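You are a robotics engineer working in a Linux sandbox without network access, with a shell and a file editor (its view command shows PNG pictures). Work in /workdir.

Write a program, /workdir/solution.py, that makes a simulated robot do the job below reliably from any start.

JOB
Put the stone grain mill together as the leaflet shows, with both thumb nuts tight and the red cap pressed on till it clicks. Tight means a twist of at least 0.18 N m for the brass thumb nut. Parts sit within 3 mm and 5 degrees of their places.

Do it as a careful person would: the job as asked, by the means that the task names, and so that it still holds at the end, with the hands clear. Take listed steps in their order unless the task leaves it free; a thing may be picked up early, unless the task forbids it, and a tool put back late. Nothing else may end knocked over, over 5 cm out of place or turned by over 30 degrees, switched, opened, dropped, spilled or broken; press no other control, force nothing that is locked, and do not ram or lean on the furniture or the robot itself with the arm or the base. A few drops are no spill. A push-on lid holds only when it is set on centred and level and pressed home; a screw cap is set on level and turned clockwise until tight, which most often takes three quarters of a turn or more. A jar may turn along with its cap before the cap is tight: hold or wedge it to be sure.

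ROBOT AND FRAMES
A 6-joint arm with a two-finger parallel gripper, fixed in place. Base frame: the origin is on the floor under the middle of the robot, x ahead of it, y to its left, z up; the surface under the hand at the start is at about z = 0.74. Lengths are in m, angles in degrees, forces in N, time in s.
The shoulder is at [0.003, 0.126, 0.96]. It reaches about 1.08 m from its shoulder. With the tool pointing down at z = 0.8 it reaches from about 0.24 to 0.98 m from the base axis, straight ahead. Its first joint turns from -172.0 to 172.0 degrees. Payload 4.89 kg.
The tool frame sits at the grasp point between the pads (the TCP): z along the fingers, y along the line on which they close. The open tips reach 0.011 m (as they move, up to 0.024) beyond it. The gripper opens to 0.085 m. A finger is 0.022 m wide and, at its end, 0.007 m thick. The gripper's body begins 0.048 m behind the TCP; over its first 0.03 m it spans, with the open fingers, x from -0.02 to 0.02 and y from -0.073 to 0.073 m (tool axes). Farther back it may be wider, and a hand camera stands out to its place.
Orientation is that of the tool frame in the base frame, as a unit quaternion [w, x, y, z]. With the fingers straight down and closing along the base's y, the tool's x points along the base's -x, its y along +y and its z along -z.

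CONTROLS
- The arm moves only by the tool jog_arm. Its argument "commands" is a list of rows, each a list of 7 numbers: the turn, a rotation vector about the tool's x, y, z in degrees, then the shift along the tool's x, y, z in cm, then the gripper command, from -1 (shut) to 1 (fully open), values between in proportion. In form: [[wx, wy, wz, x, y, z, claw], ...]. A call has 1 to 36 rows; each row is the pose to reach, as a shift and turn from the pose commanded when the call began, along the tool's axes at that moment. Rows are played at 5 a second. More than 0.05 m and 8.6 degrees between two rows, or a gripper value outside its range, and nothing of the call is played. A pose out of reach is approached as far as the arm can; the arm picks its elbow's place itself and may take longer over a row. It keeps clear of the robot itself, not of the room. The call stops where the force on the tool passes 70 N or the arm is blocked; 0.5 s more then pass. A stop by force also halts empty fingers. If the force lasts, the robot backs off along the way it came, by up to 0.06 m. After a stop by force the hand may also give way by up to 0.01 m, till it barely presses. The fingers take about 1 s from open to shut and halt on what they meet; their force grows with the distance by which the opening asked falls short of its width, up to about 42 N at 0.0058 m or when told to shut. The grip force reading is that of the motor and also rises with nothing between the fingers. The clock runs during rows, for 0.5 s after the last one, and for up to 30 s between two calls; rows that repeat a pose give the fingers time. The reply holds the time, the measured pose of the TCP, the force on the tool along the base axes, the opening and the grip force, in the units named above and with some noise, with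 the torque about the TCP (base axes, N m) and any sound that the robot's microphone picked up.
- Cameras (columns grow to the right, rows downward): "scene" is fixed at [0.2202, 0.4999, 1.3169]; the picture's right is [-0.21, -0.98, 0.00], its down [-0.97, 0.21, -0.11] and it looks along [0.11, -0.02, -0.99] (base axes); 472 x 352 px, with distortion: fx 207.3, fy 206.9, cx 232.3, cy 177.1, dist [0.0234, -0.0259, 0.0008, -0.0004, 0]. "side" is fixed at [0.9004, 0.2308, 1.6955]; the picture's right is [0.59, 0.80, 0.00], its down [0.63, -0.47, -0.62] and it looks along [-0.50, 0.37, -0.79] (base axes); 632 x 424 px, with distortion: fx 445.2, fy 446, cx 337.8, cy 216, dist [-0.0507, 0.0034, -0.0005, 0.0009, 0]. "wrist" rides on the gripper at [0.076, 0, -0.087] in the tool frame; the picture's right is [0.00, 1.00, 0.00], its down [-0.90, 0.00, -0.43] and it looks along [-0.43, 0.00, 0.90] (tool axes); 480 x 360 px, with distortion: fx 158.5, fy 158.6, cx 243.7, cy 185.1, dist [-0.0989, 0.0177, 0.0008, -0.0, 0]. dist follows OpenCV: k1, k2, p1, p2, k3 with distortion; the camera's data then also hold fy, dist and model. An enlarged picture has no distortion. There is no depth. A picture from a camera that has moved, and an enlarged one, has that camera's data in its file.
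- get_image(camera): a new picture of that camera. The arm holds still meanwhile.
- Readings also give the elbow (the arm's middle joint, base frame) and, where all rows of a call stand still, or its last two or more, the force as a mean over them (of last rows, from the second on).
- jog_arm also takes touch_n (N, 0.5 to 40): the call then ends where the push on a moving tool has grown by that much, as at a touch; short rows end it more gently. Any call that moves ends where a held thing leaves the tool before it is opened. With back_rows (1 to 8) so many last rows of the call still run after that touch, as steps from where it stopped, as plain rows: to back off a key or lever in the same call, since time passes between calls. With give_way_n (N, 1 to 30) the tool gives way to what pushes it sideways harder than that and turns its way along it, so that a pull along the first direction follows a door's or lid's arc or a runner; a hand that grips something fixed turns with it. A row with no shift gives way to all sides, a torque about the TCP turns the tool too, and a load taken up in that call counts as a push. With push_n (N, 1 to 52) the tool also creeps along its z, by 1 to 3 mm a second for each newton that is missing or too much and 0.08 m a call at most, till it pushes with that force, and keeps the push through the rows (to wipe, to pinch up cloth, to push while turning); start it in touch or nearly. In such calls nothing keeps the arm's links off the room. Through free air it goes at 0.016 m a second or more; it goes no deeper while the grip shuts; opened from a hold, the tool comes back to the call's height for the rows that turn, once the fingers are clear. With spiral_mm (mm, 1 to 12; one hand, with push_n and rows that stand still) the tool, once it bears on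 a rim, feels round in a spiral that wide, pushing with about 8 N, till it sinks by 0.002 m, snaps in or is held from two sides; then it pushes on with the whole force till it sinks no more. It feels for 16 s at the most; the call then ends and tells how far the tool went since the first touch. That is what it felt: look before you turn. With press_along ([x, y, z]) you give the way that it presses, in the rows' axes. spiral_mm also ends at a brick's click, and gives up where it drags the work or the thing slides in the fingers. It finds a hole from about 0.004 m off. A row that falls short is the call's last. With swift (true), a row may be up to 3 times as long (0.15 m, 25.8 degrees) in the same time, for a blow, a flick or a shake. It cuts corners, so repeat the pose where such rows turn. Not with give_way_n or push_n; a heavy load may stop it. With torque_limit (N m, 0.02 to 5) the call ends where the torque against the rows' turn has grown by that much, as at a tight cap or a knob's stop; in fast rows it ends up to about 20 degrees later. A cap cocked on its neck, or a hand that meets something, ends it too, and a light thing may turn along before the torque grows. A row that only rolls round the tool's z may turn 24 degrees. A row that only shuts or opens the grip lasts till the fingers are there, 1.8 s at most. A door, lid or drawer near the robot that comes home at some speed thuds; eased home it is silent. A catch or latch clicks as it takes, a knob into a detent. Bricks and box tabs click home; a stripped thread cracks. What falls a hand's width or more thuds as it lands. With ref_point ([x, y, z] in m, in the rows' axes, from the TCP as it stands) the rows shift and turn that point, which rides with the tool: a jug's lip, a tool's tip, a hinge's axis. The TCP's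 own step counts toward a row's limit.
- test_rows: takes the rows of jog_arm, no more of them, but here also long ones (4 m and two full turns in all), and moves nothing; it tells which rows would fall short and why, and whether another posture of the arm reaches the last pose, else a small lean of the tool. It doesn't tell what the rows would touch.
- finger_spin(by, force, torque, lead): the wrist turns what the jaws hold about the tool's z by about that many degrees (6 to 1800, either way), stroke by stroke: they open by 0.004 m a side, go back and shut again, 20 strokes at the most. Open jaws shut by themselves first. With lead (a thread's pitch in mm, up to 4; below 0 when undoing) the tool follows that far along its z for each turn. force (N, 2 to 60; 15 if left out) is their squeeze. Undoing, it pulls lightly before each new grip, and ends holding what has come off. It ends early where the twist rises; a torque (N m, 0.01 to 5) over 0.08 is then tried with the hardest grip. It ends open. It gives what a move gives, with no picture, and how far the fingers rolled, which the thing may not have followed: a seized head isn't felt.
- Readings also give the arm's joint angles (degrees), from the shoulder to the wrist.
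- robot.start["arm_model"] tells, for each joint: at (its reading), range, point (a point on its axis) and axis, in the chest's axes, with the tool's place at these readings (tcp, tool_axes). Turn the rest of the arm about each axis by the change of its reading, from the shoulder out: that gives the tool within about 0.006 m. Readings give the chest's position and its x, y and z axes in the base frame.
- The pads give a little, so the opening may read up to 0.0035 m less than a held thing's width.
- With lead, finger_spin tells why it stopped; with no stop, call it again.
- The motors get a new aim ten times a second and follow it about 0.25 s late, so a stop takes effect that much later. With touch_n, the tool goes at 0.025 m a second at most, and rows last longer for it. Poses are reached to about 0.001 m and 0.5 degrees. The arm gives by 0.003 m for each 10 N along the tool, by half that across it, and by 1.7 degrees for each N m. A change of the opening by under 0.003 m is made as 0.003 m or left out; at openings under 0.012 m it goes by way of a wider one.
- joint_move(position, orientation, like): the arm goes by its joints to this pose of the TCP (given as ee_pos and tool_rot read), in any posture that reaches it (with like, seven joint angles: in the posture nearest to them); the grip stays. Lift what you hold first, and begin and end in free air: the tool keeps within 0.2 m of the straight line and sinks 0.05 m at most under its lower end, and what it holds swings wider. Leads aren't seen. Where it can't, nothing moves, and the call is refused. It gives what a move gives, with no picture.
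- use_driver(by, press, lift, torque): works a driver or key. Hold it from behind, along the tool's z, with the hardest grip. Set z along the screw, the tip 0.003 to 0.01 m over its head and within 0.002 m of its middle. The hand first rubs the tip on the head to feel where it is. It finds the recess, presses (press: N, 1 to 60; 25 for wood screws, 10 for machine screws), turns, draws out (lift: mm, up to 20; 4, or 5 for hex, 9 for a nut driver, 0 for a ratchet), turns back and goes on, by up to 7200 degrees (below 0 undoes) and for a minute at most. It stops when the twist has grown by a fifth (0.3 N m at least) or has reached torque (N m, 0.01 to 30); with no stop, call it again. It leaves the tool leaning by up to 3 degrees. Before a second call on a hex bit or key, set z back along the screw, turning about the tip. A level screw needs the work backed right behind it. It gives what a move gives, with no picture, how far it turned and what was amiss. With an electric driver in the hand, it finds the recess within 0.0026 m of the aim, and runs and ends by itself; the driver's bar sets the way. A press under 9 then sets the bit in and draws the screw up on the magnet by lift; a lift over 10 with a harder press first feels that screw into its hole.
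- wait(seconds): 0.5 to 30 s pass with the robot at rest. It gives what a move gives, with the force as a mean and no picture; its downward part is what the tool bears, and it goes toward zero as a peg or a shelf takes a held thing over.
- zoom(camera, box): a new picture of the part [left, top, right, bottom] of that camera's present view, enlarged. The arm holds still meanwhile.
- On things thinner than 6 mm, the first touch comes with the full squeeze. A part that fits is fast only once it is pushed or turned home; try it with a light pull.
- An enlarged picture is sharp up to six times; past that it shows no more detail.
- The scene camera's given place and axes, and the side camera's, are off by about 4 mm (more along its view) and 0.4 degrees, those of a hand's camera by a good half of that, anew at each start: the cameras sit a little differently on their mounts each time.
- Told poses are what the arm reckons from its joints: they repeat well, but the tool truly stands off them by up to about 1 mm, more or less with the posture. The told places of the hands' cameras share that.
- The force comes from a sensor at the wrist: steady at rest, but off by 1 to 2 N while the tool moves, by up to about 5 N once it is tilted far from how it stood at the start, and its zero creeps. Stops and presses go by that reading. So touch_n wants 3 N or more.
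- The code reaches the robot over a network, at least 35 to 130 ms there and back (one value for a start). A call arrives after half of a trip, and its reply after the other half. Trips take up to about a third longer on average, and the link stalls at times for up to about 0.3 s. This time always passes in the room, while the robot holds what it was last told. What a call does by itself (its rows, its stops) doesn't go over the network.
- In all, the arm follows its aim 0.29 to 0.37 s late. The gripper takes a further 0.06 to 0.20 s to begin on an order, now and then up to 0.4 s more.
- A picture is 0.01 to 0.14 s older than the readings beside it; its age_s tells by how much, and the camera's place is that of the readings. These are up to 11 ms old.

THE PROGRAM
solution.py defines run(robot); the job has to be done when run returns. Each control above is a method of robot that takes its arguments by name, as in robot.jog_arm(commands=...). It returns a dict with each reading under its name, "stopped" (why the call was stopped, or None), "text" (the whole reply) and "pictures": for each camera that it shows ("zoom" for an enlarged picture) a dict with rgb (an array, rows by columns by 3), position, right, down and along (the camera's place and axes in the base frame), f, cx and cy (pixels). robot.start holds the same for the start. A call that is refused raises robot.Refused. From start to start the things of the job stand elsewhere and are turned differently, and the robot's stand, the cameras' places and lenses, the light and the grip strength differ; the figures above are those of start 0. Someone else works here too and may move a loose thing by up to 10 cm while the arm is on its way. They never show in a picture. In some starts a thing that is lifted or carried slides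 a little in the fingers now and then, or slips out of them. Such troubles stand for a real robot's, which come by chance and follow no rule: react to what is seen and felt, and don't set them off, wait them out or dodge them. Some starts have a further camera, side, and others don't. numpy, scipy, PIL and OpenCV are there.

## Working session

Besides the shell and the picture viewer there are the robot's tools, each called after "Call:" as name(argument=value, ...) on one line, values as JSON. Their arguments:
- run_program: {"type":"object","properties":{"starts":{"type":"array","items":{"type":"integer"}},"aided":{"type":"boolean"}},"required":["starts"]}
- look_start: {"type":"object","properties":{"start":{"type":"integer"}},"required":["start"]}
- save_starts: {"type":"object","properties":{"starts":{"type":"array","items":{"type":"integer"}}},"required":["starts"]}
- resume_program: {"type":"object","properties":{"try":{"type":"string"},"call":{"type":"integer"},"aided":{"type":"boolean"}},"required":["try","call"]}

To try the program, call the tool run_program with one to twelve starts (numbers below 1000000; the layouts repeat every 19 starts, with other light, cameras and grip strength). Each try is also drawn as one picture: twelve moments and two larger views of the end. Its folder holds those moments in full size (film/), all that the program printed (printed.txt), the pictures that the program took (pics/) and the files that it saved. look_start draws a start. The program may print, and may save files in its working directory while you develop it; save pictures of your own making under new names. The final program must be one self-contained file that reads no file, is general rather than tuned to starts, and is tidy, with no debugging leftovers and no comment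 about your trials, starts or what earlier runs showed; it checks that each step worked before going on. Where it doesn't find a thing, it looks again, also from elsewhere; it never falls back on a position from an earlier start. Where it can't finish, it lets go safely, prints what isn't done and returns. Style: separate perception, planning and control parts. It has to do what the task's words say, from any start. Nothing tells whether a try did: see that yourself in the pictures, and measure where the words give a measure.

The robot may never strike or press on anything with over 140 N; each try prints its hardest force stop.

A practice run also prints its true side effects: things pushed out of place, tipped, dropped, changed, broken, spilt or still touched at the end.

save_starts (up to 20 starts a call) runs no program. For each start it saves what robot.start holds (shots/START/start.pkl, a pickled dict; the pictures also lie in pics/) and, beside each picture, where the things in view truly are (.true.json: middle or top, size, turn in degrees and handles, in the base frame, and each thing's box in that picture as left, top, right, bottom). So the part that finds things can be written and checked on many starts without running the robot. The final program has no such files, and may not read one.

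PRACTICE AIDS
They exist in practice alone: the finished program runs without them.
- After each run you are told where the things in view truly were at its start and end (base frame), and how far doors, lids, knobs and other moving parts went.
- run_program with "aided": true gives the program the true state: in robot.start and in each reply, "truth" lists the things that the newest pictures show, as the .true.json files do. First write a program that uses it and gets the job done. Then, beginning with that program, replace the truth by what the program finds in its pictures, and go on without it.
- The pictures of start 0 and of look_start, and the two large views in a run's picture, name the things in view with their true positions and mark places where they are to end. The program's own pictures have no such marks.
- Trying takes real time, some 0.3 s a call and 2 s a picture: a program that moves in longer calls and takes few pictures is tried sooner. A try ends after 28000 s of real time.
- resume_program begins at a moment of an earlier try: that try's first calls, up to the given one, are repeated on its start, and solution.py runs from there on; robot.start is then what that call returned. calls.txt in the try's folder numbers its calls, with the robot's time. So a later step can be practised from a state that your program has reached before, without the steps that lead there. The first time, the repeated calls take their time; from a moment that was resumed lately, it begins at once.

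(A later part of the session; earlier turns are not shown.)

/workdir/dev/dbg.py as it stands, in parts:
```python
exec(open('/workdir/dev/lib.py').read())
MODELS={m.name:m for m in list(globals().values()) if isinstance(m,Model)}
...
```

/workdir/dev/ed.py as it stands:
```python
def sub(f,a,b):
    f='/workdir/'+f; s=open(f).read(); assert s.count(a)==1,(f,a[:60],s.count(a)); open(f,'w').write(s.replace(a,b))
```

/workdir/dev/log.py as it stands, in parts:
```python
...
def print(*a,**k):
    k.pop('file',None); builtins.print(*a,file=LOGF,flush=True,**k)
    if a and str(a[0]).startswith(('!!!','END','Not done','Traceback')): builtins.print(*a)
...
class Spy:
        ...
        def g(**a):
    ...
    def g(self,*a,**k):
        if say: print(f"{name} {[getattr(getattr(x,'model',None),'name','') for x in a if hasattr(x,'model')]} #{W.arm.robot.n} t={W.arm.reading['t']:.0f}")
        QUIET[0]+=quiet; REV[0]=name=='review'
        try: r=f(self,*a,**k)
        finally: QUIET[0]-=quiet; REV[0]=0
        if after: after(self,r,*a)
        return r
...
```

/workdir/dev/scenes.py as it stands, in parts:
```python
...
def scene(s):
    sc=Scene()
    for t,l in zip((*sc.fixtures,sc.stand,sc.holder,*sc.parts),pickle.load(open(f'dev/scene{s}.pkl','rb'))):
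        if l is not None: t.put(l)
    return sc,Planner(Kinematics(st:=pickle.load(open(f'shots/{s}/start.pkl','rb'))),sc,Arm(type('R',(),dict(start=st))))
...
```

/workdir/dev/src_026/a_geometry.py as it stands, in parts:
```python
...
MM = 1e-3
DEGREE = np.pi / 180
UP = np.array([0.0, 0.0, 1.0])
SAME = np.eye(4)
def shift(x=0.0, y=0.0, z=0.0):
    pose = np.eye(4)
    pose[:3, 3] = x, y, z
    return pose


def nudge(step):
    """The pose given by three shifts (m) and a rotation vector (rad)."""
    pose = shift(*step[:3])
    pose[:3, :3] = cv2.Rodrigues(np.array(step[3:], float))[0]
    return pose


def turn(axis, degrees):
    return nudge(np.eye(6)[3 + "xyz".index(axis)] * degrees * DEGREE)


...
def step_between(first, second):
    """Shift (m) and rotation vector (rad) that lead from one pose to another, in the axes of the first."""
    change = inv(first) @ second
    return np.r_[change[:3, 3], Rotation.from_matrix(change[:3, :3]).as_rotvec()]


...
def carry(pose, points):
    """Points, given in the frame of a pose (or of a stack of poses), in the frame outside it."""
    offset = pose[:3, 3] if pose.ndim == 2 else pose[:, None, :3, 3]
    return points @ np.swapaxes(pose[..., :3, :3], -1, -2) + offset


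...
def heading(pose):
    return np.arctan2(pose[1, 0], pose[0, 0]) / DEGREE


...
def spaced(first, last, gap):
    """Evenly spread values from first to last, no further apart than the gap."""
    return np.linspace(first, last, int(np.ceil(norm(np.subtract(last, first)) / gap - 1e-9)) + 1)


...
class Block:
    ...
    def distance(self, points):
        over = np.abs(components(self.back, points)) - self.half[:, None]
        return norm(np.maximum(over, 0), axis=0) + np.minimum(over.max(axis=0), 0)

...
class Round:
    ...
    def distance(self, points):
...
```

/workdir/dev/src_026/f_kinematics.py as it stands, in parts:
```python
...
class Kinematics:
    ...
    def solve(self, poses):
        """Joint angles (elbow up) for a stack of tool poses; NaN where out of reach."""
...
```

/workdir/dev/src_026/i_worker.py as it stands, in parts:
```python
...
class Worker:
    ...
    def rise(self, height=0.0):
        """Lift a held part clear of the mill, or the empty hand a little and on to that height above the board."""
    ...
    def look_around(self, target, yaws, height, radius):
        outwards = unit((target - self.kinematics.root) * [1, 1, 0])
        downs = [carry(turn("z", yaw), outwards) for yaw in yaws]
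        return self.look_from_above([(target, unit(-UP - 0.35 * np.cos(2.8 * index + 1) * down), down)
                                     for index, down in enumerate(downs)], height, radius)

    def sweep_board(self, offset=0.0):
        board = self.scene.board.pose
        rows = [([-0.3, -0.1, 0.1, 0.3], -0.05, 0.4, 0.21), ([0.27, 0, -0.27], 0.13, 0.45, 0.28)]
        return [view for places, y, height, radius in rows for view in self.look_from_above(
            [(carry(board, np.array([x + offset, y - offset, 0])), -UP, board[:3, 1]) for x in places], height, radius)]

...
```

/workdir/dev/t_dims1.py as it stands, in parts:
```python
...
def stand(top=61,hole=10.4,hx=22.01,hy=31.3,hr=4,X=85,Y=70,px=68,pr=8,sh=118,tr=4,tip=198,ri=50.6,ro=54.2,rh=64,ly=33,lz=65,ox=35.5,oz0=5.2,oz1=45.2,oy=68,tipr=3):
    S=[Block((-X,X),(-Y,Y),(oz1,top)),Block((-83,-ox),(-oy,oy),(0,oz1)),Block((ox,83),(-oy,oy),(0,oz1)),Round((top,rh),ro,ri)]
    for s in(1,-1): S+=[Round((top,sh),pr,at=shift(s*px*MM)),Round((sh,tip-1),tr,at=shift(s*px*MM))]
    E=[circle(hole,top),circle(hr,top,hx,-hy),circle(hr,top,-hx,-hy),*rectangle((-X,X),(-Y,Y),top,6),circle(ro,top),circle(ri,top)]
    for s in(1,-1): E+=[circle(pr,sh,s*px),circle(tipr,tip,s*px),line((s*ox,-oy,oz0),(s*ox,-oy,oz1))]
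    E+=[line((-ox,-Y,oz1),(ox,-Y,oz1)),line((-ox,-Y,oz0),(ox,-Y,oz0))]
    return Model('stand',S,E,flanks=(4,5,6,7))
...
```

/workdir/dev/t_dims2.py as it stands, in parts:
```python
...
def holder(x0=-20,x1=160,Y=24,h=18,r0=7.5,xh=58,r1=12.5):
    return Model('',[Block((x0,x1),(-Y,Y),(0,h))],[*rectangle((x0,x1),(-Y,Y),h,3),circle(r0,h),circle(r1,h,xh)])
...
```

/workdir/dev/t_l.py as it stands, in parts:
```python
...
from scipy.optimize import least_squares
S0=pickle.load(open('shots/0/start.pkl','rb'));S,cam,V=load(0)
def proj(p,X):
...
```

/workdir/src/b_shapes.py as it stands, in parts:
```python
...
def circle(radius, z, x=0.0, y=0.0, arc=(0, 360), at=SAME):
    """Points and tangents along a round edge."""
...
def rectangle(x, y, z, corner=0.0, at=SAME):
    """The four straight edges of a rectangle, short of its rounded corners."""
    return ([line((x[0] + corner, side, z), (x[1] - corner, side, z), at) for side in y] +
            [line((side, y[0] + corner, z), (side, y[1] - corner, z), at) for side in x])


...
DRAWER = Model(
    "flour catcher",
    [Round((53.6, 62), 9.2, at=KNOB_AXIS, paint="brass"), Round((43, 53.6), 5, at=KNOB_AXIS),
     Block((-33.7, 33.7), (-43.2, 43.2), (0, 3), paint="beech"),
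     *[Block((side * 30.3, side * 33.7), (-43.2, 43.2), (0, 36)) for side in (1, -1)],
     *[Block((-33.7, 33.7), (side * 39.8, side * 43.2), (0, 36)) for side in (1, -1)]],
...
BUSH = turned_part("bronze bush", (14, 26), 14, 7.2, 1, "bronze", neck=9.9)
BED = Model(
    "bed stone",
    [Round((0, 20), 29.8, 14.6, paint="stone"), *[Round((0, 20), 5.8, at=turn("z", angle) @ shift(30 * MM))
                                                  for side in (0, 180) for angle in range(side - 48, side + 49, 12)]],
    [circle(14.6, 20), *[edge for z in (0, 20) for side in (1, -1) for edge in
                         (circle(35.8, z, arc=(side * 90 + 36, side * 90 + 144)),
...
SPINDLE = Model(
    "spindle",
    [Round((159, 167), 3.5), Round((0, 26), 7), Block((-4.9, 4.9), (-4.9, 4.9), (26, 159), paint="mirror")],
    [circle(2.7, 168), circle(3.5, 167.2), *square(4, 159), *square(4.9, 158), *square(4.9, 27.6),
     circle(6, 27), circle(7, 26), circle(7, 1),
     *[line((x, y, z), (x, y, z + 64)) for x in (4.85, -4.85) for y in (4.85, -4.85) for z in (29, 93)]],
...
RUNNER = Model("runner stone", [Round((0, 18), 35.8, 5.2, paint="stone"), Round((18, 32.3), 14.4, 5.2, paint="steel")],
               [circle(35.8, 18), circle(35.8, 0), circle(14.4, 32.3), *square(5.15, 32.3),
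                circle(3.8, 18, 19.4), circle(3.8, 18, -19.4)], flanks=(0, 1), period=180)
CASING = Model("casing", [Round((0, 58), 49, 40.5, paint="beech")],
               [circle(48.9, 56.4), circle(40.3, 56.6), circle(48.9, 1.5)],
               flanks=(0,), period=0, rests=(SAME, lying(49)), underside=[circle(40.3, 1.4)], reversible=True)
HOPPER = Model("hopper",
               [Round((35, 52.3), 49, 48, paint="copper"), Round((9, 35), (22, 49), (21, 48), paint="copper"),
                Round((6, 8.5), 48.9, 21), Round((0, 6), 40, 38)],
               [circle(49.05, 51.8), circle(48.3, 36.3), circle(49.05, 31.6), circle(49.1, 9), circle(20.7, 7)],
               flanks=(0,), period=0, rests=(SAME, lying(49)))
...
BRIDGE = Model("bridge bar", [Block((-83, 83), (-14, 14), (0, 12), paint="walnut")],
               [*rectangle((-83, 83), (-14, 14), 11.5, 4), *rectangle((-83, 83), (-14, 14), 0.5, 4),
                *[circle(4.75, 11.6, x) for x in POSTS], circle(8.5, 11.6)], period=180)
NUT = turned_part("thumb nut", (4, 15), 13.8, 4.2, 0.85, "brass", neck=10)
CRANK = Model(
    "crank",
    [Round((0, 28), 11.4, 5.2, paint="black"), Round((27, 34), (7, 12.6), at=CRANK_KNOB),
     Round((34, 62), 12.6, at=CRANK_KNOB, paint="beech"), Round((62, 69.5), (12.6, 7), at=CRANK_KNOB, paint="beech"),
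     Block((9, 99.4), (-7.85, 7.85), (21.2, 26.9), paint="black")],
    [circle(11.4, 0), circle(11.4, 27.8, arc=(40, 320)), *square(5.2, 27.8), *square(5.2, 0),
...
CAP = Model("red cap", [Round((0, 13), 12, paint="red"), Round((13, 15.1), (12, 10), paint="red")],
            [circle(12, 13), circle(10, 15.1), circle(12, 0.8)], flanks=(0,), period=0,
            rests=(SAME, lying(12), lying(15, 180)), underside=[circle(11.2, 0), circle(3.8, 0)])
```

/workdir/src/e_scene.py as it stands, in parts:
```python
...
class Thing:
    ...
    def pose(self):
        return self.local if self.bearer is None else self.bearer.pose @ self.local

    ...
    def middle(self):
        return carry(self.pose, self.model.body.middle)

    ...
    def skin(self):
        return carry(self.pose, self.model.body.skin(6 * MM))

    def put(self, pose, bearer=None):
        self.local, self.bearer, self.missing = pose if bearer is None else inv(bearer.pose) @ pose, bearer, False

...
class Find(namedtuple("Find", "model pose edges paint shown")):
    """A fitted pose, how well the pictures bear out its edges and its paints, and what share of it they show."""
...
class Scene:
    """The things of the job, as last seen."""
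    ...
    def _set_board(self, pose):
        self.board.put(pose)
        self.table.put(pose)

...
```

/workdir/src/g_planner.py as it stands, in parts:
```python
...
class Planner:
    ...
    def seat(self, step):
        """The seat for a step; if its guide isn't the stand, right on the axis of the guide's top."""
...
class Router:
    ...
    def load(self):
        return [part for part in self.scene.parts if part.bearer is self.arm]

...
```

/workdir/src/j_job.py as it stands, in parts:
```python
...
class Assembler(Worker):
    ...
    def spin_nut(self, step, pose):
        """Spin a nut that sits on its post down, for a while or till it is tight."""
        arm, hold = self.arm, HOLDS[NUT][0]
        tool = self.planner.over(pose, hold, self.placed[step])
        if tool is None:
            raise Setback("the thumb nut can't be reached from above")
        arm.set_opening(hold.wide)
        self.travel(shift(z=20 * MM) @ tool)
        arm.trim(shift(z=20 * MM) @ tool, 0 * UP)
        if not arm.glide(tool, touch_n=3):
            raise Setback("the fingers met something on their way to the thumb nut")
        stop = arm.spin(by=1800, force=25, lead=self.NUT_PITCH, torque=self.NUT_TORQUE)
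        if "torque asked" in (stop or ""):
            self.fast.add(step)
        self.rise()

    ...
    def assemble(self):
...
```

```bash
cd /workdir; cat dev/lib.py; cat src/a_geometry.py | sed -n 1,202p; sed -n 118,210p src/b_shapes.py
```

```text
import pickle,sys,glob,time
sys.path.insert(0,'/workdir/dev');from sheet import *
for f in sorted(glob.glob('/workdir/src/*.py')): exec(compile(open(f).read(),f,'exec'))
np.set_printoptions(precision=2,suppress=True,linewidth=200)
def overlay(view,items,k=2,crop=None):
    im=cv2.resize(view.rgb.astype('u1'),None,fx=k,fy=k,interpolation=cv2.INTER_CUBIC);A=[]
    for model,pose in items:
        s=Sighting(view,model,pose)
        if not len(s): continue
        px=s.expected(pose)[0];A.append(px)
        for p in px: cv2.circle(im,(int((p[0]+.5)*k*16-8),int((p[1]+.5)*k*16-8)),12,(0,255,255),-1,cv2.LINE_AA,4)
    if crop and A:
        A=np.vstack(A);lo=np.maximum((A.min(0)-crop)*k,0).astype(int);hi=((A.max(0)+crop)*k).astype(int);im=im[lo[1]:hi[1],lo[0]:hi[0]]
    return im
def fmt(P):
    return f"{P[:3,3]*1e3} yaw {heading(P):.2f} tilt {angle_between(P[:3,2],UP):.2f}"
# ======================================================================================
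# Geometry: poses and simple solids
# ======================================================================================

MM = 1e-3
DEGREE = np.pi / 180
UP = np.array([0.0, 0.0, 1.0])
SAME = np.eye(4)


def shift(x=0.0, y=0.0, z=0.0):
    pose = np.eye(4)
    pose[:3, 3] = x, y, z
    return pose


def nudge(step):
    """The pose given by three shifts (m) and a rotation vector (rad)."""
    pose = shift(*step[:3])
    pose[:3, :3] = cv2.Rodrigues(np.array(step[3:], float))[0]
    return pose


def turn(axis, degrees):
    return nudge(np.eye(6)[3 + "xyz".index(axis)] * degrees * DEGREE)


def about(point, change):
    """A change of pose, made about the given point instead of the origin."""
    return shift(*point) @ change @ shift(*np.negative(point))


def step_between(first, second):
    """Shift (m) and rotation vector (rad) that lead from one pose to another, in the axes of the first."""
    change = inv(first) @ second
    return np.r_[change[:3, 3], Rotation.from_matrix(change[:3, :3]).as_rotvec()]


def straight(first, last, gap, degrees=7.0):
    """Poses on the straight way from one pose to another, without the first."""
    step = step_between(first, last)
    count = int(max(norm(step[:3]) / gap, norm(step[3:]) / (degrees * DEGREE))) + 1
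    return [first @ nudge(step * (index + 1) / count) for index in range(count)]


def carry(pose, points):
    """Points, given in the frame of a pose (or of a stack of poses), in the frame outside it."""
    offset = pose[:3, 3] if pose.ndim == 2 else pose[:, None, :3, 3]
    return points @ np.swapaxes(pose[..., :3, :3], -1, -2) + offset


def components(pose, points):
    """Like carry, but as separate arrays of x, y and z."""
    return (pose[:3, :3] @ points.reshape(-1, 3).T + pose[:3, 3:]).reshape(3, *points.shape[:-1])


def unit(vectors):
    return vectors / np.maximum(norm(vectors, axis=-1, keepdims=True), 1e-12)


def heading(pose):
    return np.arctan2(pose[1, 0], pose[0, 0]) / DEGREE


def angle_between(first, second):
    return np.arccos(np.clip(unit(first) @ unit(second), -1, 1)) / DEGREE


def spaced(first, last, gap):
    """Evenly spread values from first to last, no further apart than the gap."""
    return np.linspace(first, last, int(np.ceil(norm(np.subtract(last, first)) / gap - 1e-9)) + 1)


def grid(*axes):
    return np.stack(np.meshgrid(*axes), -1).reshape(-1, len(axes))


def within_slab(starts, rays, low, high):
    """From where to where (0 to 1) each ray lies between two bounds."""
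    rays = np.where(np.abs(rays) < 1e-9, 1e-9, rays)
    first, second = (low - starts) / rays, (high - starts) / rays
    return np.maximum(np.minimum(first, second), 0), np.minimum(np.maximum(first, second), 1)


class Block:
    """A box, given by its spans along x, y and z in mm."""

    def __init__(self, x, y, z, at=SAME, paint=None):
        spans = np.array([x, y, z], float) * MM
        self.at, self.paint = at @ shift(*spans.mean(axis=1)), paint
        self.back = inv(self.at)
        self.half = np.ptp(spans, axis=1) / 2

    def distance(self, points):
        over = np.abs(components(self.back, points)) - self.half[:, None]
        return norm(np.maximum(over, 0), axis=0) + np.minimum(over.max(axis=0), 0)

    def crosses(self, starts, ends, slack):
        """Which segments go deeper into the box than the slack."""
        starts, ends = carry(self.back, starts), carry(self.back, ends)
        enter, leave = within_slab(starts, ends - starts, slack - self.half, self.half - slack)
        return np.maximum.reduce(list(enter.T)) < np.minimum.reduce(list(leave.T))

    def skin(self, gap):
        points = grid(*[spaced(-half, half, gap) for half in self.half])
        return carry(self.at, points[(np.abs(points) > self.half - 1e-9).any(axis=1)])


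class Round:
    """A rod, tube or funnel along z, in mm; a radius is one value or a pair for the lower and upper end."""

    def __init__(self, z, outer, inner=0.0, at=SAME, paint=None):
        self.z = np.array(z, float) * MM
        self.outer = np.broadcast_to(outer, 2) * MM
        self.inner = np.broadcast_to(inner, 2) * MM
        self.at, self.back, self.paint = at, inv(at), paint
        self.flare = np.diff(self.outer)[0] / np.diff(self.z)[0]

    def distance(self, points):
        x, y, height = components(self.back, points)
        radius = np.sqrt(x * x + y * y)
        across = radius - np.interp(height, self.z, self.outer)
        if self.inner.any():
            across = np.maximum(across, np.interp(height, self.z, self.inner) - radius)
        across /= np.hypot(1, self.flare)
        along = np.maximum(self.z[0] - height, height - self.z[1])
        return norm(np.maximum([across, along], 0), axis=0) + np.minimum(np.maximum(across, along), 0)

    def crosses(self, starts, ends, slack):
        """Which segments go deeper into the wall than the slack."""
        starts = carry(self.back, starts)
        rays = carry(self.back, ends) - starts
        enter, leave = within_slab(starts[:, 2], rays[:, 2], self.z[0] + slack, self.z[1] - slack)

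        def beyond(share, radii):
            x, y, z = (starts + share[:, None] * rays).T
            return np.hypot(x, y) - np.interp(z, self.z, radii)

        speed = np.hypot(rays[:, 0], rays[:, 1]) + 1e-9
        nearest = -np.sum(starts[:, :2] * rays[:, :2], axis=1) / speed ** 2
        slope = np.clip(self.flare * rays[:, 2] / speed, -0.999999, 0.999999)
        deepest = nearest + beyond(nearest, (0, 0)) * slope / np.sqrt(1 - slope ** 2) / speed
        hits = (enter < leave) & (beyond(np.clip(deepest, enter, leave), self.outer) < -slack)
        if self.inner.any():
            hits &= np.maximum(beyond(enter, self.inner), beyond(leave, self.inner)) > slack
        return hits

    def skin(self, gap):
        corners = np.c_[np.r_[self.inner[0], self.outer, self.inner[::-1]], self.z[[0, 0, 1, 1, 0]]]
        sides = zip(corners, corners[1:] if self.inner.any() else corners[1:4])
        rings = []
        for radius, height in np.vstack([spaced(first, last, gap)[:-1] for first, last in sides]):
            angles = spaced(0, 2 * np.pi, min(gap / (radius + 1e-9), np.pi / 4))[:-1]
            rings.append(np.c_[radius * np.cos(angles), radius * np.sin(angles), np.full(len(angles), height)])
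        return carry(self.at, np.vstack(rings))


def strut(first, last, width, thick):
    """A block between two points (mm) that lie in the y-z plane or, with the same y, in the x-z plane."""
    along = np.subtract(last, first, dtype=float)
    across = np.array([1.0, 0, 0] if along[1] else [0, 1.0, 0])
    at = shift(*np.multiply(first, MM))
    at[:3, :3] = np.c_[across, np.cross(unit(along), across), unit(along)]
    return Block((-width / 2, width / 2), (-thick / 2, thick / 2), (0, norm(along)), at)


class Body:
    """Solids that move as one."""

    def __init__(self, solids):
        self.solids = solids
        corners = np.vstack([solid.skin(1.0) for solid in solids])
        self.low, self.high = corners.min(axis=0), corners.max(axis=0)
        self.middle = (self.low + self.high) / 2
        self.radius = norm(corners - self.middle, axis=1).max()

    @lru_cache(maxsize=200)
    def skin(self, gap):
        points = np.vstack([solid.skin(gap) for solid in self.solids])
        return points[self.distance(points) > -0.5 * MM]

    def distance(self, points, matters=0.03, pose=SAME):
        """Distance to the body at a pose, negative inside; beyond `matters` only a lower bound."""
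        local = components(inv(pose), points).reshape(3, -1)
        result = norm(np.maximum(np.maximum(self.low[:, None] - local, local - self.high[:, None]), 0), axis=0)
        near = result < matters
        if near.any():
            close = local[:, near].T
            result[near] = np.min([solid.distance(close) for solid in self.solids], axis=0)
        return result.reshape(points.shape[:-1])

    def hides(self, points, eye):
        """Which of the points the body hides from the eye."""
        rays = unit(eye - points)
        near = norm(np.cross(self.middle - points, rays), axis=1) < self.radius
        hidden = np.zeros(len(points), bool)
        if near.any():
            starts, ends = points[near] + 1.2 * MM * rays[near], eye - 25 * MM * rays[near]
            hidden[near] = np.any([solid.crosses(starts, ends, 0.2 * MM) for solid in self.solids], axis=0)
        return hidden


    return Model(name, solids, edges, range(0, len(solids), 2), 0, rests, underside, reversible=not neck)


TABLE_HEIGHT = 0.74
POSTS = (68, -68)
PLATE, SHOULDER, POST_TOP = 61, 121, 198
KNOB_AXIS = shift(z=18.5 * MM) @ turn("x", 90)
CRANK_KNOB = shift(89 * MM)
SHEET = turn("x", 60)

BOARD = Model("board", [Block((-419, 419), (-169, 169), (-12, -2), paint="board")],
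              rectangle((-419, 419), (-169, 169), 0), period=180)
LEAFLET = Model("leaflet",
                [Block((-210, 210), (0, 297), (-4, 0), SHEET, "paper"), Block((-210, 210), (0, 195), (-4, 0))],
                rectangle((-210, 210), (0, 297), 0, at=SHEET))
# The table top, and the space beside and behind the board that is left to other things.
TABLE = Model("table", [Block((-900, 900), (-200, 460), (-60, -13)), Block((-900, 900), (450, 500), (0, 900)),
                        Block((-900, -500), (-200, 460), (-11, 110)), Block((520, 900), (-200, 460), (-11, 70)),
                        Block((-900, -280), (240, 460), (-11, 110))], [])
CORRIDOR = Model("way of the flour catcher", [Block((-65, 65), (-200, -70), (0, 100))], [])
HOLDER = Model("holder", [Block((-27, 163), (-28, 28), (0, 20), paint="beech")],
               [*rectangle((-27, 163), (-28, 28), 20, 3), circle(7.8, 20), circle(12, 20, 56.2)])
STAND = Model(
    "stand",
    [*[Round(z, radius, at=shift(x * MM)) for x in POSTS
       for z, radius in (((PLATE, SHOULDER), 8.9), ((SHOULDER, POST_TOP - 1), 4))],
     Block((-85, 85), (-70, 70), (46, PLATE), paint="beech"), Block((-85, 85), (-70, 70), (0, 6.4)),
     Block((-83, -35.1), (-68.2, 68.2), (0, 46)), Block((35.1, 83), (-68.2, 68.2), (0, 46)),
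     Block((-36, 36), (19, 68.2), (0, 46)), Round((PLATE, PLATE + 3.5), 53.9, 50.3),
     Block((-10, 10), (30.5, 36), (PLATE, PLATE + 4)), Block((-10, 10), (-36, -30.5), (PLATE, PLATE + 4))],
    [*rectangle((-85, 85), (-70, 70), PLATE, 6), circle(10.3, PLATE), circle(53.9, PLATE), circle(50.3, PLATE),
     circle(3.9, PLATE, 22, -31.55), circle(3.9, PLATE, -22, -31.55),
     *[circle(radius, z, x) for x in POSTS for radius, z in ((8.9, SHOULDER), (3, POST_TOP))],
     *[line((x, -68.2, 6.4), (x, -68.2, 46)) for x in (35.1, -35.1)],
     *[line((-35, -70, z), (35, -70, z)) for z in (6.4, 46)]],
    flanks=range(4))
DRAWER = Model(
    "flour catcher",
    [Round((53.6, 62), 9.2, at=KNOB_AXIS, paint="brass"), Round((43, 53.6), 5, at=KNOB_AXIS),
     Block((-33.7, 33.7), (-43.2, 43.2), (0, 3), paint="beech"),
     *[Block((side * 30.3, side * 33.7), (-43.2, 43.2), (0, 36)) for side in (1, -1)],
     *[Block((-33.7, 33.7), (side * 39.8, side * 43.2), (0, 36)) for side in (1, -1)]],
    [*rectangle((-33.7, 33.7), (-43.2, 43.2), 36, 3), *rectangle((-30.3, 30.3), (-39.8, 39.8), 36, 1),
     *rectangle((-33.7, 33.7), (-43.2, 43.2), 0, 3), circle(9.2, 53.6, at=KNOB_AXIS), circle(9.2, 61.4, at=KNOB_AXIS)],
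    flanks=(0, 1))
BUSH = turned_part("bronze bush", (14, 26), 14, 7.2, 1, "bronze", neck=9.9)
BED = Model(
    "bed stone",
    [Round((0, 20), 29.8, 14.6, paint="stone"), *[Round((0, 20), 5.8, at=turn("z", angle) @ shift(30 * MM))
                                                  for side in (0, 180) for angle in range(side - 48, side + 49, 12)]],
    [circle(14.6, 20), *[edge for z in (0, 20) for side in (1, -1) for edge in
                         (circle(35.8, z, arc=(side * 90 + 36, side * 90 + 144)),
                          line((-19, side * 29.8, z), (19, side * 29.8, z)))]],
    period=180)
SPINDLE = Model(
    "spindle",
    [Round((159, 167), 3.5), Round((0, 26), 7), Block((-4.9, 4.9), (-4.9, 4.9), (26, 159), paint="mirror")],
    [circle(2.7, 168), circle(3.5, 167.2), *square(4, 159), *square(4.9, 158), *square(4.9, 27.6),
     circle(6, 27), circle(7, 26), circle(7, 1),
     *[line((x, y, z), (x, y, z + 64)) for x in (4.85, -4.85) for y in (4.85, -4.85) for z in (29, 93)]],
    flanks=(0, 1), period=90, rests=(SAME, lying(7, 91), lying(7, 70), lying(62, 110)))
RING = turned_part("white ring", (0, 9), 12.5, 7.5, 0.85, "white")
RUNNER = Model("runner stone", [Round((0, 18), 35.8, 5.2, paint="stone"), Round((18, 32.3), 14.4, 5.2, paint="steel")],
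               [circle(35.8, 18), circle(35.8, 0), circle(14.4, 32.3), *square(5.15, 32.3),
                circle(3.8, 18, 19.4), circle(3.8, 18, -19.4)], flanks=(0, 1), period=180)
CASING = Model("casing", [Round((0, 58), 49, 40.5, paint="beech")],
               [circle(48.9, 56.4), circle(40.3, 56.6), circle(48.9, 1.5)],
               flanks=(0,), period=0, rests=(SAME, lying(49)), underside=[circle(40.3, 1.4)], reversible=True)
HOPPER = Model("hopper",
               [Round((35, 52.3), 49, 48, paint="copper"), Round((9, 35), (22, 49), (21, 48), paint="copper"),
                Round((6, 8.5), 48.9, 21), Round((0, 6), 40, 38)],
               [circle(49.05, 51.8), circle(48.3, 36.3), circle(49.05, 31.6), circle(49.1, 9), circle(20.7, 7)],
               flanks=(0,), period=0, rests=(SAME, lying(49)))
SLEEVE = turned_part("sleeve", (0, 50), 8.9, 4.4, 0.8, "black")
BRIDGE = Model("bridge bar", [Block((-83, 83), (-14, 14), (0, 12), paint="walnut")],
               [*rectangle((-83, 83), (-14, 14), 11.5, 4), *rectangle((-83, 83), (-14, 14), 0.5, 4),
                *[circle(4.75, 11.6, x) for x in POSTS], circle(8.5, 11.6)], period=180)
NUT = turned_part("thumb nut", (4, 15), 13.8, 4.2, 0.85, "brass", neck=10)
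CRANK = Model(
    "crank",
    [Round((0, 28), 11.4, 5.2, paint="black"), Round((27, 34), (7, 12.6), at=CRANK_KNOB),
     Round((34, 62), 12.6, at=CRANK_KNOB, paint="beech"), Round((62, 69.5), (12.6, 7), at=CRANK_KNOB, paint="beech"),
     Block((9, 99.4), (-7.85, 7.85), (21.2, 26.9), paint="black")],
    [circle(11.4, 0), circle(11.4, 27.8, arc=(40, 320)), *square(5.2, 27.8), *square(5.2, 0),
     circle(7, 69.4, 89), circle(12.6, 62, 89),
     *[line((13, y, z), (97, y, z)) for y in (7.85, -7.85) for z in (21.2, 26.9)],
     *[line((99.4, -6, z), (99.4, 6, z)) for z in (21.2, 26.9)]],
    flanks=range(4), rests=(SAME, lying(11.1, 87.4), lying(11.1, -87.4)))
CAP = Model("red cap", [Round((0, 13), 12, paint="red"), Round((13, 15.1), (12, 10), paint="red")],
            [circle(12, 13), circle(10, 15.1), circle(12, 0.8)], flanks=(0,), period=0,
            rests=(SAME, lying(12), lying(15, 180)), underside=[circle(11.2, 0), circle(3.8, 0)])
```

```bash
cd /workdir; cat > dev/t_world.py <<'E'
# whole job, offline, with perfect perception and a kinematic robot; random layouts
exec(open('/workdir/dev/lib.py').read())
import traceback,copy
REAL=[pickle.load(open(f'dev/scene{s}.pkl','rb')) for s in range(19)]
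ST0=pickle.load(open('shots/0/start.pkl','rb'))
NOM={DRAWER:[(-145,-95)],BUSH:[(-45,-30)],BED:[(-355,5)],RING:[(-335,-105)],RUNNER:[(-240,5)],CASING:[(190,95)],HOPPER:[(335,95)],SLEEVE:[(60,-80),(150,-80)],BRIDGE:[(260,-15)],NUT:[(230,-90),(300,-80)],CAP:[(80,-90)],CRANK:[(-150,30)]}
def gap(a,b):
    return min(b.model.body.distance(a.skin*[1,1,0]+(b.middle[2])*UP,.05,b.pose).min(),a.model.body.distance(b.skin*[1,1,0]+a.middle[2]*UP,.05,a.pose).min())
def flat_gap(a,b):
    ha,hb=(cv2.convexHull(t.skin[:,:2].astype('f4')) for t in (a,b))
    if norm((a.middle-b.middle)[:2])>a.model.body.radius+b.model.body.radius+.03: return .03
    ea=np.vstack([spaced(p,q,.004) for p,q in zip(ha[:,0],np.roll(ha[:,0],1,0))]);eb=np.vstack([spaced(p,q,.004) for p,q in zip(hb[:,0],np.roll(hb[:,0],1,0))])
    return min(min(-cv2.pointPolygonTest(hb,tuple(map(float,p)),True) for p in ea),min(-cv2.pointPolygonTest(ha,tuple(map(float,p)),True) for p in eb))
def layout(sc,seed,root):
    things=(*sc.fixtures,sc.stand,sc.holder,*sc.parts)
    if seed<19:
        for t,l in zip(things,REAL[seed]): t.put(l)
        return
    R=np.random.default_rng(seed)
    while True:
        B=shift(root[0]+R.choice([270,270,320,370,420,470])*MM,root[1]+R.choice([450,500,550,600,650])*MM,.752)
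        S=B@shift(R.uniform(-80,50)*MM,(R.uniform(25,140) if R.random()<.85 else R.uniform(-100,25))*MM)@turn('z',R.choice([0,90,180,-90])+R.uniform(-25,25))
        if norm(S[:2,3]-root[:2])<.86 and norm(carry(B,np.array([.38,.1,0]))[:2]-root[:2])<1.11: break
    sc._set_board(B);sc.stand.put(S);sc.holder.put(B@shift(-.338,.12));sc.leaflet.put(B@shift(R.uniform(120,310)*MM,R.uniform(208,308)*MM,-.007)@turn('z',R.uniform(-12,17)))
    done=[sc.stand,sc.holder,sc.leaflet];k={}
    sc.parts[3].put(sc.holder.pose@shift(z=4*MM)@turn('z',R.uniform(0,90)))
    for t in sorted(sc.parts,key=lambda t:-t.model.body.radius*(t.model is not CRANK)):
        m=t.model
        if m is SPINDLE: continue
        if m is CRANK:
            u=R.random()
            if u<.45: t.put(sc.holder.pose@shift(56.2*MM,0,4*MM));continue
            if u<.6:
                i=R.choice([2,6,15,13]);P=inv(REAL[i][0])@REAL[i][5+13];t.put(B@P)
                if all(flat_gap(t,o)>.006 for o in done if o is not sc.holder and o is not sc.leaflet): continue
        n=NOM[m][k.get(m,0)];k[m]=k.get(m,0)+1
        for i in range(3000):
            rad={BED:60,RUNNER:10,CASING:50,HOPPER:55,RING:90,DRAWER:160,BRIDGE:110}.get(m,190)+i*.3
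            p=np.array(n)+R.uniform(-1,1,2)*rad
            if abs(p[0])>400 or not -165<p[1]<135: continue
            yaw=R.uniform(0,360) if m not in(BED,RUNNER,BRIDGE) or R.random()<.3 else R.uniform(-3,3)
            rest=m.rests[R.integers(1,3)] if m is CRANK else SAME
            rest=shift(*-carry(rest,m.body.middle)*[1,1,0])@rest
            t.put(B@shift(*p*MM)@turn('z',yaw)@rest)
            if all(flat_gap(t,o)>GAP for o in done): break
        done.append(t)
GAP=.009
class Fake:
    class Refused(Exception): pass
    def __init__(s,start): s.start=start;s.n=0;s.t=0
    def reply(s,P,w,stop=None,text=''):
        s.n+=1;return dict(ee_pos=P[:3,3].copy(),tool_rot=np.roll(Rotation.from_matrix(P[:3,:3]).as_quat(),1),grip_width=w,ft_force=[0,0,2.],stopped=stop,text=text)
    def jog_arm(s,commands,**g):
        W=s.W;a=W.arm;last=np.zeros(7)
        for r in commands:
            r=np.array(r);assert norm(r[3:6]-last[3:6])<5.01 and norm(r[:3]-last[:3])<8.7,('row too long',r,last);last=r
        P=a.aim@nudge(np.r_[r[3:6]/100,r[:3]*DEGREE])
        if np.isnan(W.kinematics.solve([P])).any(): W.log.append('UNREACHED');P=a.pose
        w=a.opening or (W.last_transfer.hold.width if W.grasping or W.held else 0)
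        return s.reply(P,w,text='snap'*(g.get('touch_n',0)>=15))
    def finger_spin(s,**k):
        W=s.W;p=W.placed[W.step];p.local=W.step.place;return s.reply(W.arm.pose,.035,'torque asked')
Scene.confirm=lambda s,t,v:(setattr(t,'missing',False),True)[1];Scene.review=Scene.confirm_stand=Scene.refine_guide=lambda *a:True
Scene.find_fitted=lambda s,p,v,w:Find(p.model,p.pose,1,1,1)
def _search(s,v,things,near=None):
    for t in things: t.missing=False
Scene.search=_search
class Sim(Assembler):
    grasping=False
    def look(s,*a,**k): return None
    def survey(s):
        s.rise(.34);s.sweep_board();s.look_around(s.scene.stand.middle-0.02*UP,(-130,-65,0,65,130),0.3,0.115)
    def measure_held(s): return False
    def plan_transfer(s,*a): s.last_transfer=super().plan_transfer(*a);return s.last_transfer
    def grasp(s,t,seat):
        s.grasping=True
        try: super().grasp(t,seat)
        finally: s.grasping=False
        if t is s.scene.stand: s.log.append('stand '+str(step_between(t.pose,seat.poses[0])[[0,1,5]]*[1e3,1e3,57.3]))
        elif s.last_transfer.cost>1.5: s.log.append('%s cost %.1f'%(t.model.name,s.last_transfer.cost))
    def let_go(s,b=None):
        t=super().let_go(b)
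        if b is None and t is not s.scene.stand: t.put(shift(z=2.5*MM)@t.pose)
        return t
    def set_down(s,seat): s.log.append('park '+s.held.model.name);super().set_down(seat)
    def regroup(s): s.log.append('!'+str(s.setback));super().regroup()
    def do(s,st): s.step=st;super().do(st);s.ndone+=1
def world(seed):
    st=pickle.load(open(f'shots/{seed}/start.pkl','rb')) if seed<19 else ST0
    r=Fake(st);W=r.W=Sim(r);W.log=[];W.ndone=0;layout(W.scene,seed,W.kinematics.root);return W
def sim(seed):
    W=world(seed);t0=time.process_time();sc=W.scene;B=inv(sc.board.pose)
    head='%d root %s stand %s yaw %.0f r %.0f'%(seed,(carry(B,W.kinematics.root)[:2]*1e3).round(),((B@sc.stand.pose)[:2,3]*1e3).round(),heading(sc.stand.pose),norm((sc.stand.pose[:3,3]-W.kinematics.root)[:2])*1e3)
    import io,contextlib
    with contextlib.redirect_stdout(io.StringIO()):
        try: W.assemble()
        except Exception: W.log.append(traceback.format_exc(limit=-2))
    L=[l for i,l in enumerate(W.log) if not i or l!=W.log[i-1]]
    print('OK  ' if W.ndone==15 else 'FAIL',head,'%.0fs'%(time.process_time()-t0),'; '.join(L)[:700],flush=True);return W
def draw(W,name='m1.png'):
    sc=W.scene;B=inv(sc.board.pose);im=np.full((700,1100,3),255,'u1');px=lambda p:np.c_[550+p[:,0]*1e3,330-p[:,1]*1e3].astype(int)
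    cv2.rectangle(im,(550-419,330-169),(550+419,330+169),(0,0,0))
    for t in (sc.leaflet,sc.stand,sc.holder,*sc.parts):
        p=carry(B,t.skin);q=px(p)
        for (x,y),z in zip(q,p[:,2]): cv2.circle(im,(int(x),int(y)),1,(int(min(z*1500,255)),90,int(max(200-z*1500,0))),-1)
        cv2.putText(im,t.model.name[:8],tuple(map(int,px(carry(B,t.middle)[None])[0])),0,.4,(0,0,0))
    a=px(carry(B@sc.stand.pose,np.array([[0,0,0],[0,-.2,0]])));cv2.arrowedLine(im,tuple(map(int,a[0])),tuple(map(int,a[1])),(0,150,0),2)
    cv2.imwrite(name,im)
if 't_world' in sys.argv[0]:
    for a in sys.argv[1:]:
        lo,_,hi=a.partition('-')
        for s in range(int(lo),int(hi or lo)+1): sim(s)
E
cat > /tmp/g.py <<'E'
exec(open('/workdir/dev/t_world.py').read())
for s in range(19):
    sc=world(s).scene;T=[sc.stand,sc.holder,*[p for p in sc.parts if p.model not in(SPINDLE,)]]
    G=sorted((round(flat_gap(a,b)*1e3),a.model.name,b.model.name) for i,a in enumerate(T) for b in T[:i] if not(a.model is CRANK and b is sc.holder));print(s,G[:3])
E
export OMP_NUM_THREADS=1 OPENBLAS_NUM_THREADS=1; python3 /tmp/g.py & timeout 500 python3 dev/t_world.py 0 9 10 19-24; wait
```

```text
0 [(20, 'sleeve', 'stand'), (22, 'casing', 'stand'), (29, 'thumb nut', 'sleeve')]
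1 [(25, 'thumb nut', 'bridge bar'), (29, 'bridge bar', 'hopper'), (30, 'bed stone', 'bronze bush')]
2 [(19, 'bronze bush', 'stand'), (26, 'sleeve', 'stand'), (28, 'white ring', 'bed stone')]
3 [(19, 'thumb nut', 'bridge bar'), (26, 'bridge bar', 'sleeve'), (26, 'thumb nut', 'bridge bar')]
4 [(26, 'bridge bar', 'sleeve'), (26, 'bronze bush', 'holder'), (28, 'sleeve', 'sleeve')]
5 [(15, 'thumb nut', 'bridge bar'), (18, 'thumb nut', 'bridge bar'), (24, 'bronze bush', 'stand')]
6 [(20, 'casing', 'stand'), (21, 'thumb nut', 'casing'), (22, 'flour catcher', 'stand')]
7 [(30, 'bed stone', 'bronze bush'), (30, 'bed stone', 'holder'), (30, 'bed stone', 'stand')]
8 [(27, 'bridge bar', 'sleeve'), (30, 'bed stone', 'bronze bush'), (30, 'bed stone', 'flour catcher')]
9 [(30, 'bed stone', 'bronze bush'), (30, 'bed stone', 'flour catcher'), (30, 'bed stone', 'stand')]
10 [(19, 'bridge bar', 'hopper'), (24, 'bridge bar', 'stand'), (25, 'bronze bush', 'holder')]
11 [(16, 'holder', 'stand'), (19, 'red cap', 'flour catcher'), (24, 'thumb nut', 'bridge bar')]
12 [(23, 'holder', 'stand'), (30, 'bed stone', 'bronze bush'), (30, 'bed stone', 'flour catcher')]
13 [(22, 'bronze bush', 'stand'), (22, 'white ring', 'bed stone'), (30, 'bed stone', 'bronze bush')]
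14 [(20, 'holder', 'stand'), (22, 'bridge bar', 'casing'), (24, 'thumb nut', 'casing')]
15 [(25, 'sleeve', 'stand'), (27, 'bronze bush', 'stand'), (30, 'bed stone', 'bronze bush')]
16 [(15, 'bridge bar', 'hopper'), (24, 'thumb nut', 'stand'), (26, 'sleeve', 'bronze bush')]
17 [(14, 'flour catcher', 'stand'), (18, 'holder', 'stand'), (18, 'sleeve', 'flour catcher')]
18 [(14, 'bridge bar', 'sleeve'), (15, 'crank', 'stand'), (17, 'thumb nut', 'bridge bar')]
FAIL 0 root [-269. -500.] stand [39. -6.] yaw 177 r 582 8s park sleeve; Traceback (most recent call last):
  File "/workdir/src/h_arm.py", line 43, in _call
    return getattr(self.robot, control)(**arguments)
           ~~~~~~~~~~~~~~~~~~~~~~~~~~~~^^^^^^^^^^^^^
  File "/workdir/dev/t_world.py", line 56, in jog_arm
    r=np.array(r);assert norm(r[3:6]-last[3:6])<5.01 and norm(r[:3]-last[:3])<8.7,('row too long',r,last);last=r
                         ^^^^^^^^^^^^^^^^^^^^^^^^^^^^^^^^^^^^^^^^^^^^^^^^^^^^^^^^
AssertionError: ('row too long', array([  0.34,   0.18, 175.16,  15.95, -41.1 ,   4.87,   1.  ]), array([  -0.34,   -0.16, -177.44,   15.97,  -39.15,    4.62,    1.  ]))

FAIL 9 root [-321. -650.] stand [-25.  70.] yaw -94 r 778 2s stand [14.  0. 14.]; Traceback (most recent call last):
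  File "/workdir/src/h_arm.py", line 43, in _call
    return getattr(self.robot, control)(**arguments)
           ~~~~~~~~~~~~~~~~~~~~~~~~~~~~^^^^^^^^^^^^^
  File "/workdir/dev/t_world.py", line 56, in jog_arm
    r=np.array(r);assert norm(r[3:6]-last[3:6])<5.01 and norm(r[:3]-last[:3])<8.7,('row too long',r,last);last=r
                         ^^^^^^^^^^^^^^^^^^^^^^^^^^^^^^^^^^^^^^^^^^^^^^^^^^^^^^^^
AssertionError: ('row too long', array([  52.09,    3.18, -167.1 ,    8.12,    9.34,    4.01,   -0.37]), array([-50.74,  -5.75, 170.38,   7.82,   8.95,   4.03,  -0.37]))

FAIL 10 root [-420. -651.] stand [23. 83.] yaw 11 r 857 0s Traceback (most recent call last):
  File "/workdir/src/h_arm.py", line 43, in _call
    return getattr(self.robot, control)(**arguments)
           ~~~~~~~~~~~~~~~~~~~~~~~~~~~~^^^^^^^^^^^^^
  File "/workdir/dev/t_world.py", line 56, in jog_arm
    r=np.array(r);assert norm(r[3:6]-last[3:6])<5.01 and norm(r[:3]-last[:3])<8.7,('row too long',r,last);last=r
                         ^^^^^^^^^^^^^^^^^^^^^^^^^^^^^^^^^^^^^^^^^^^^^^^^^^^^^^^^
AssertionError: ('row too long', array([  34.33,  -11.76, -176.03,  -11.92,   -4.78,   -2.47,    1.  ]), array([-32.62,   8.97, 170.32, -11.41,  -4.75,  -2.33,   1.  ]))

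FAIL 19 root [-370. -550.] stand [40. 32.] yaw 101 r 712 23s Traceback (most recent call last):
  File "/workdir/src/h_arm.py", line 43, in _call
    return getattr(self.robot, control)(**arguments)
           ~~~~~~~~~~~~~~~~~~~~~~~~~~~~^^^^^^^^^^^^^
  File "/workdir/dev/t_world.py", line 56, in jog_arm
    r=np.array(r);assert norm(r[3:6]-last[3:6])<5.01 and norm(r[:3]-last[:3])<8.7,('row too long',r,last);last=r
                         ^^^^^^^^^^^^^^^^^^^^^^^^^^^^^^^^^^^^^^^^^^^^^^^^^^^^^^^^
AssertionError: ('row too long', array([  57.25,   10.13, -169.2 ,    2.3 ,   11.37,   10.47,    1.  ]), array([-53.36, -11.98, 165.3 ,   2.18,  10.98,  10.29,   1.  ]))

FAIL 20 root [-470. -500.] stand [-20.  85.] yaw -21 r 738 29s Traceback (most recent call last):
  File "/workdir/src/h_arm.py", line 43, in _call
    return getattr(self.robot, control)(**arguments)
           ~~~~~~~~~~~~~~~~~~~~~~~~~~~~^^^^^^^^^^^^^
  File "/workdir/dev/t_world.py", line 56, in jog_arm
    r=np.array(r);assert norm(r[3:6]-last[3:6])<5.01 and norm(r[:3]-last[:3])<8.7,('row too long',r,last);last=r
                         ^^^^^^^^^^^^^^^^^^^^^^^^^^^^^^^^^^^^^^^^^^^^^^^^^^^^^^^^
AssertionError: ('row too long', array([-54.45,   6.28, 169.62,   0.66,  17.7 ,  -0.28,   1.  ]), array([  51.02,   -9.03, -167.07,    0.63,   17.21,   -0.16,    1.  ]))

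FAIL 21 root [-270. -600.] stand [-1. 35.] yaw 114 r 690 0s Traceback (most recent call last):
  File "/workdir/src/h_arm.py", line 43, in _call
    return getattr(self.robot, control)(**arguments)
           ~~~~~~~~~~~~~~~~~~~~~~~~~~~~^^^^^^^^^^^^^
  File "/workdir/dev/t_world.py", line 56, in jog_arm
    r=np.array(r);assert norm(r[3:6]-last[3:6])<5.01 and norm(r[:3]-last[:3])<8.7,('row too long',r,last);last=r
                         ^^^^^^^^^^^^^^^^^^^^^^^^^^^^^^^^^^^^^^^^^^^^^^^^^^^^^^^^
AssertionError: ('row too long', array([  35.91,  -10.72, -175.74,  -11.21,   -4.4 ,   -2.73,    1.  ]), array([-34.05,   7.93, 170.13, -10.72,  -4.36,  -2.58,   1.  ]))

FAIL 22 root [-420. -500.] stand [-54. 100.] yaw 24 r 703 1s Traceback (most recent call last):
  File "/workdir/src/h_arm.py", line 43, in _call
    return getattr(self.robot, control)(**arguments)
           ~~~~~~~~~~~~~~~~~~~~~~~~~~~~^^^^^^^^^^^^^
  File "/workdir/dev/t_world.py", line 56, in jog_arm
    r=np.array(r);assert norm(r[3:6]-last[3:6])<5.01 and norm(r[:3]-last[:3])<8.7,('row too long',r,last);last=r
                         ^^^^^^^^^^^^^^^^^^^^^^^^^^^^^^^^^^^^^^^^^^^^^^^^^^^^^^^^
AssertionError: ('row too long', array([  38.71,    9.8 , -171.25,   12.72,   10.14,   11.24,    1.  ]), array([-37.17, -11.21, 172.74,  12.22,   9.64,  10.92,   1.  ]))

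FAIL 23 root [-270. -600.] stand [ 3. 38.] yaw 18 r 694 0s Traceback (most recent call last):
  File "/workdir/src/h_arm.py", line 43, in _call
    return getattr(self.robot, control)(**arguments)
           ~~~~~~~~~~~~~~~~~~~~~~~~~~~~^^^^^^^^^^^^^
  File "/workdir/dev/t_world.py", line 56, in jog_arm
    r=np.array(r);assert norm(r[3:6]-last[3:6])<5.01 and norm(r[:3]-last[:3])<8.7,('row too long',r,last);last=r
                         ^^^^^^^^^^^^^^^^^^^^^^^^^^^^^^^^^^^^^^^^^^^^^^^^^^^^^^^^
AssertionError: ('row too long', array([  35.91,  -10.72, -175.74,  -11.21,   -4.4 ,   -2.73,    1.  ]), array([-34.05,   7.93, 170.13, -10.72,  -4.36,  -2.58,   1.  ]))

OK   24 root [-320. -500.] stand [-27.  83.] yaw 93 r 653 43s park casing
```

```bash
cd /workdir; python3 - <<'E'
exec(open('/workdir/dev/ed.py').read())
sub('dev/t_world.py',"norm(r[:3]-last[:3])<8.7,","(Rotation.from_rotvec(r[:3]*DEGREE)*Rotation.from_rotvec(last[:3]*DEGREE).inv()).magnitude()<8.6*DEGREE,")
sub('dev/t_world.py',"GAP=.009","GAP=.013")
E
export OMP_NUM_THREADS=1 OPENBLAS_NUM_THREADS=1; (python3 dev/t_world.py 19-78 > /tmp/w1.txt 2>&1 &  python3 dev/t_world.py 79-138 > /tmp/w2.txt 2>&1; wait); cat /tmp/w1.txt /tmp/w2.txt | cut -c1-400
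```

```text
Still running in the background as job /tmp/bash_jobs.1000/dc00c38d1569 (pid 8491).
```

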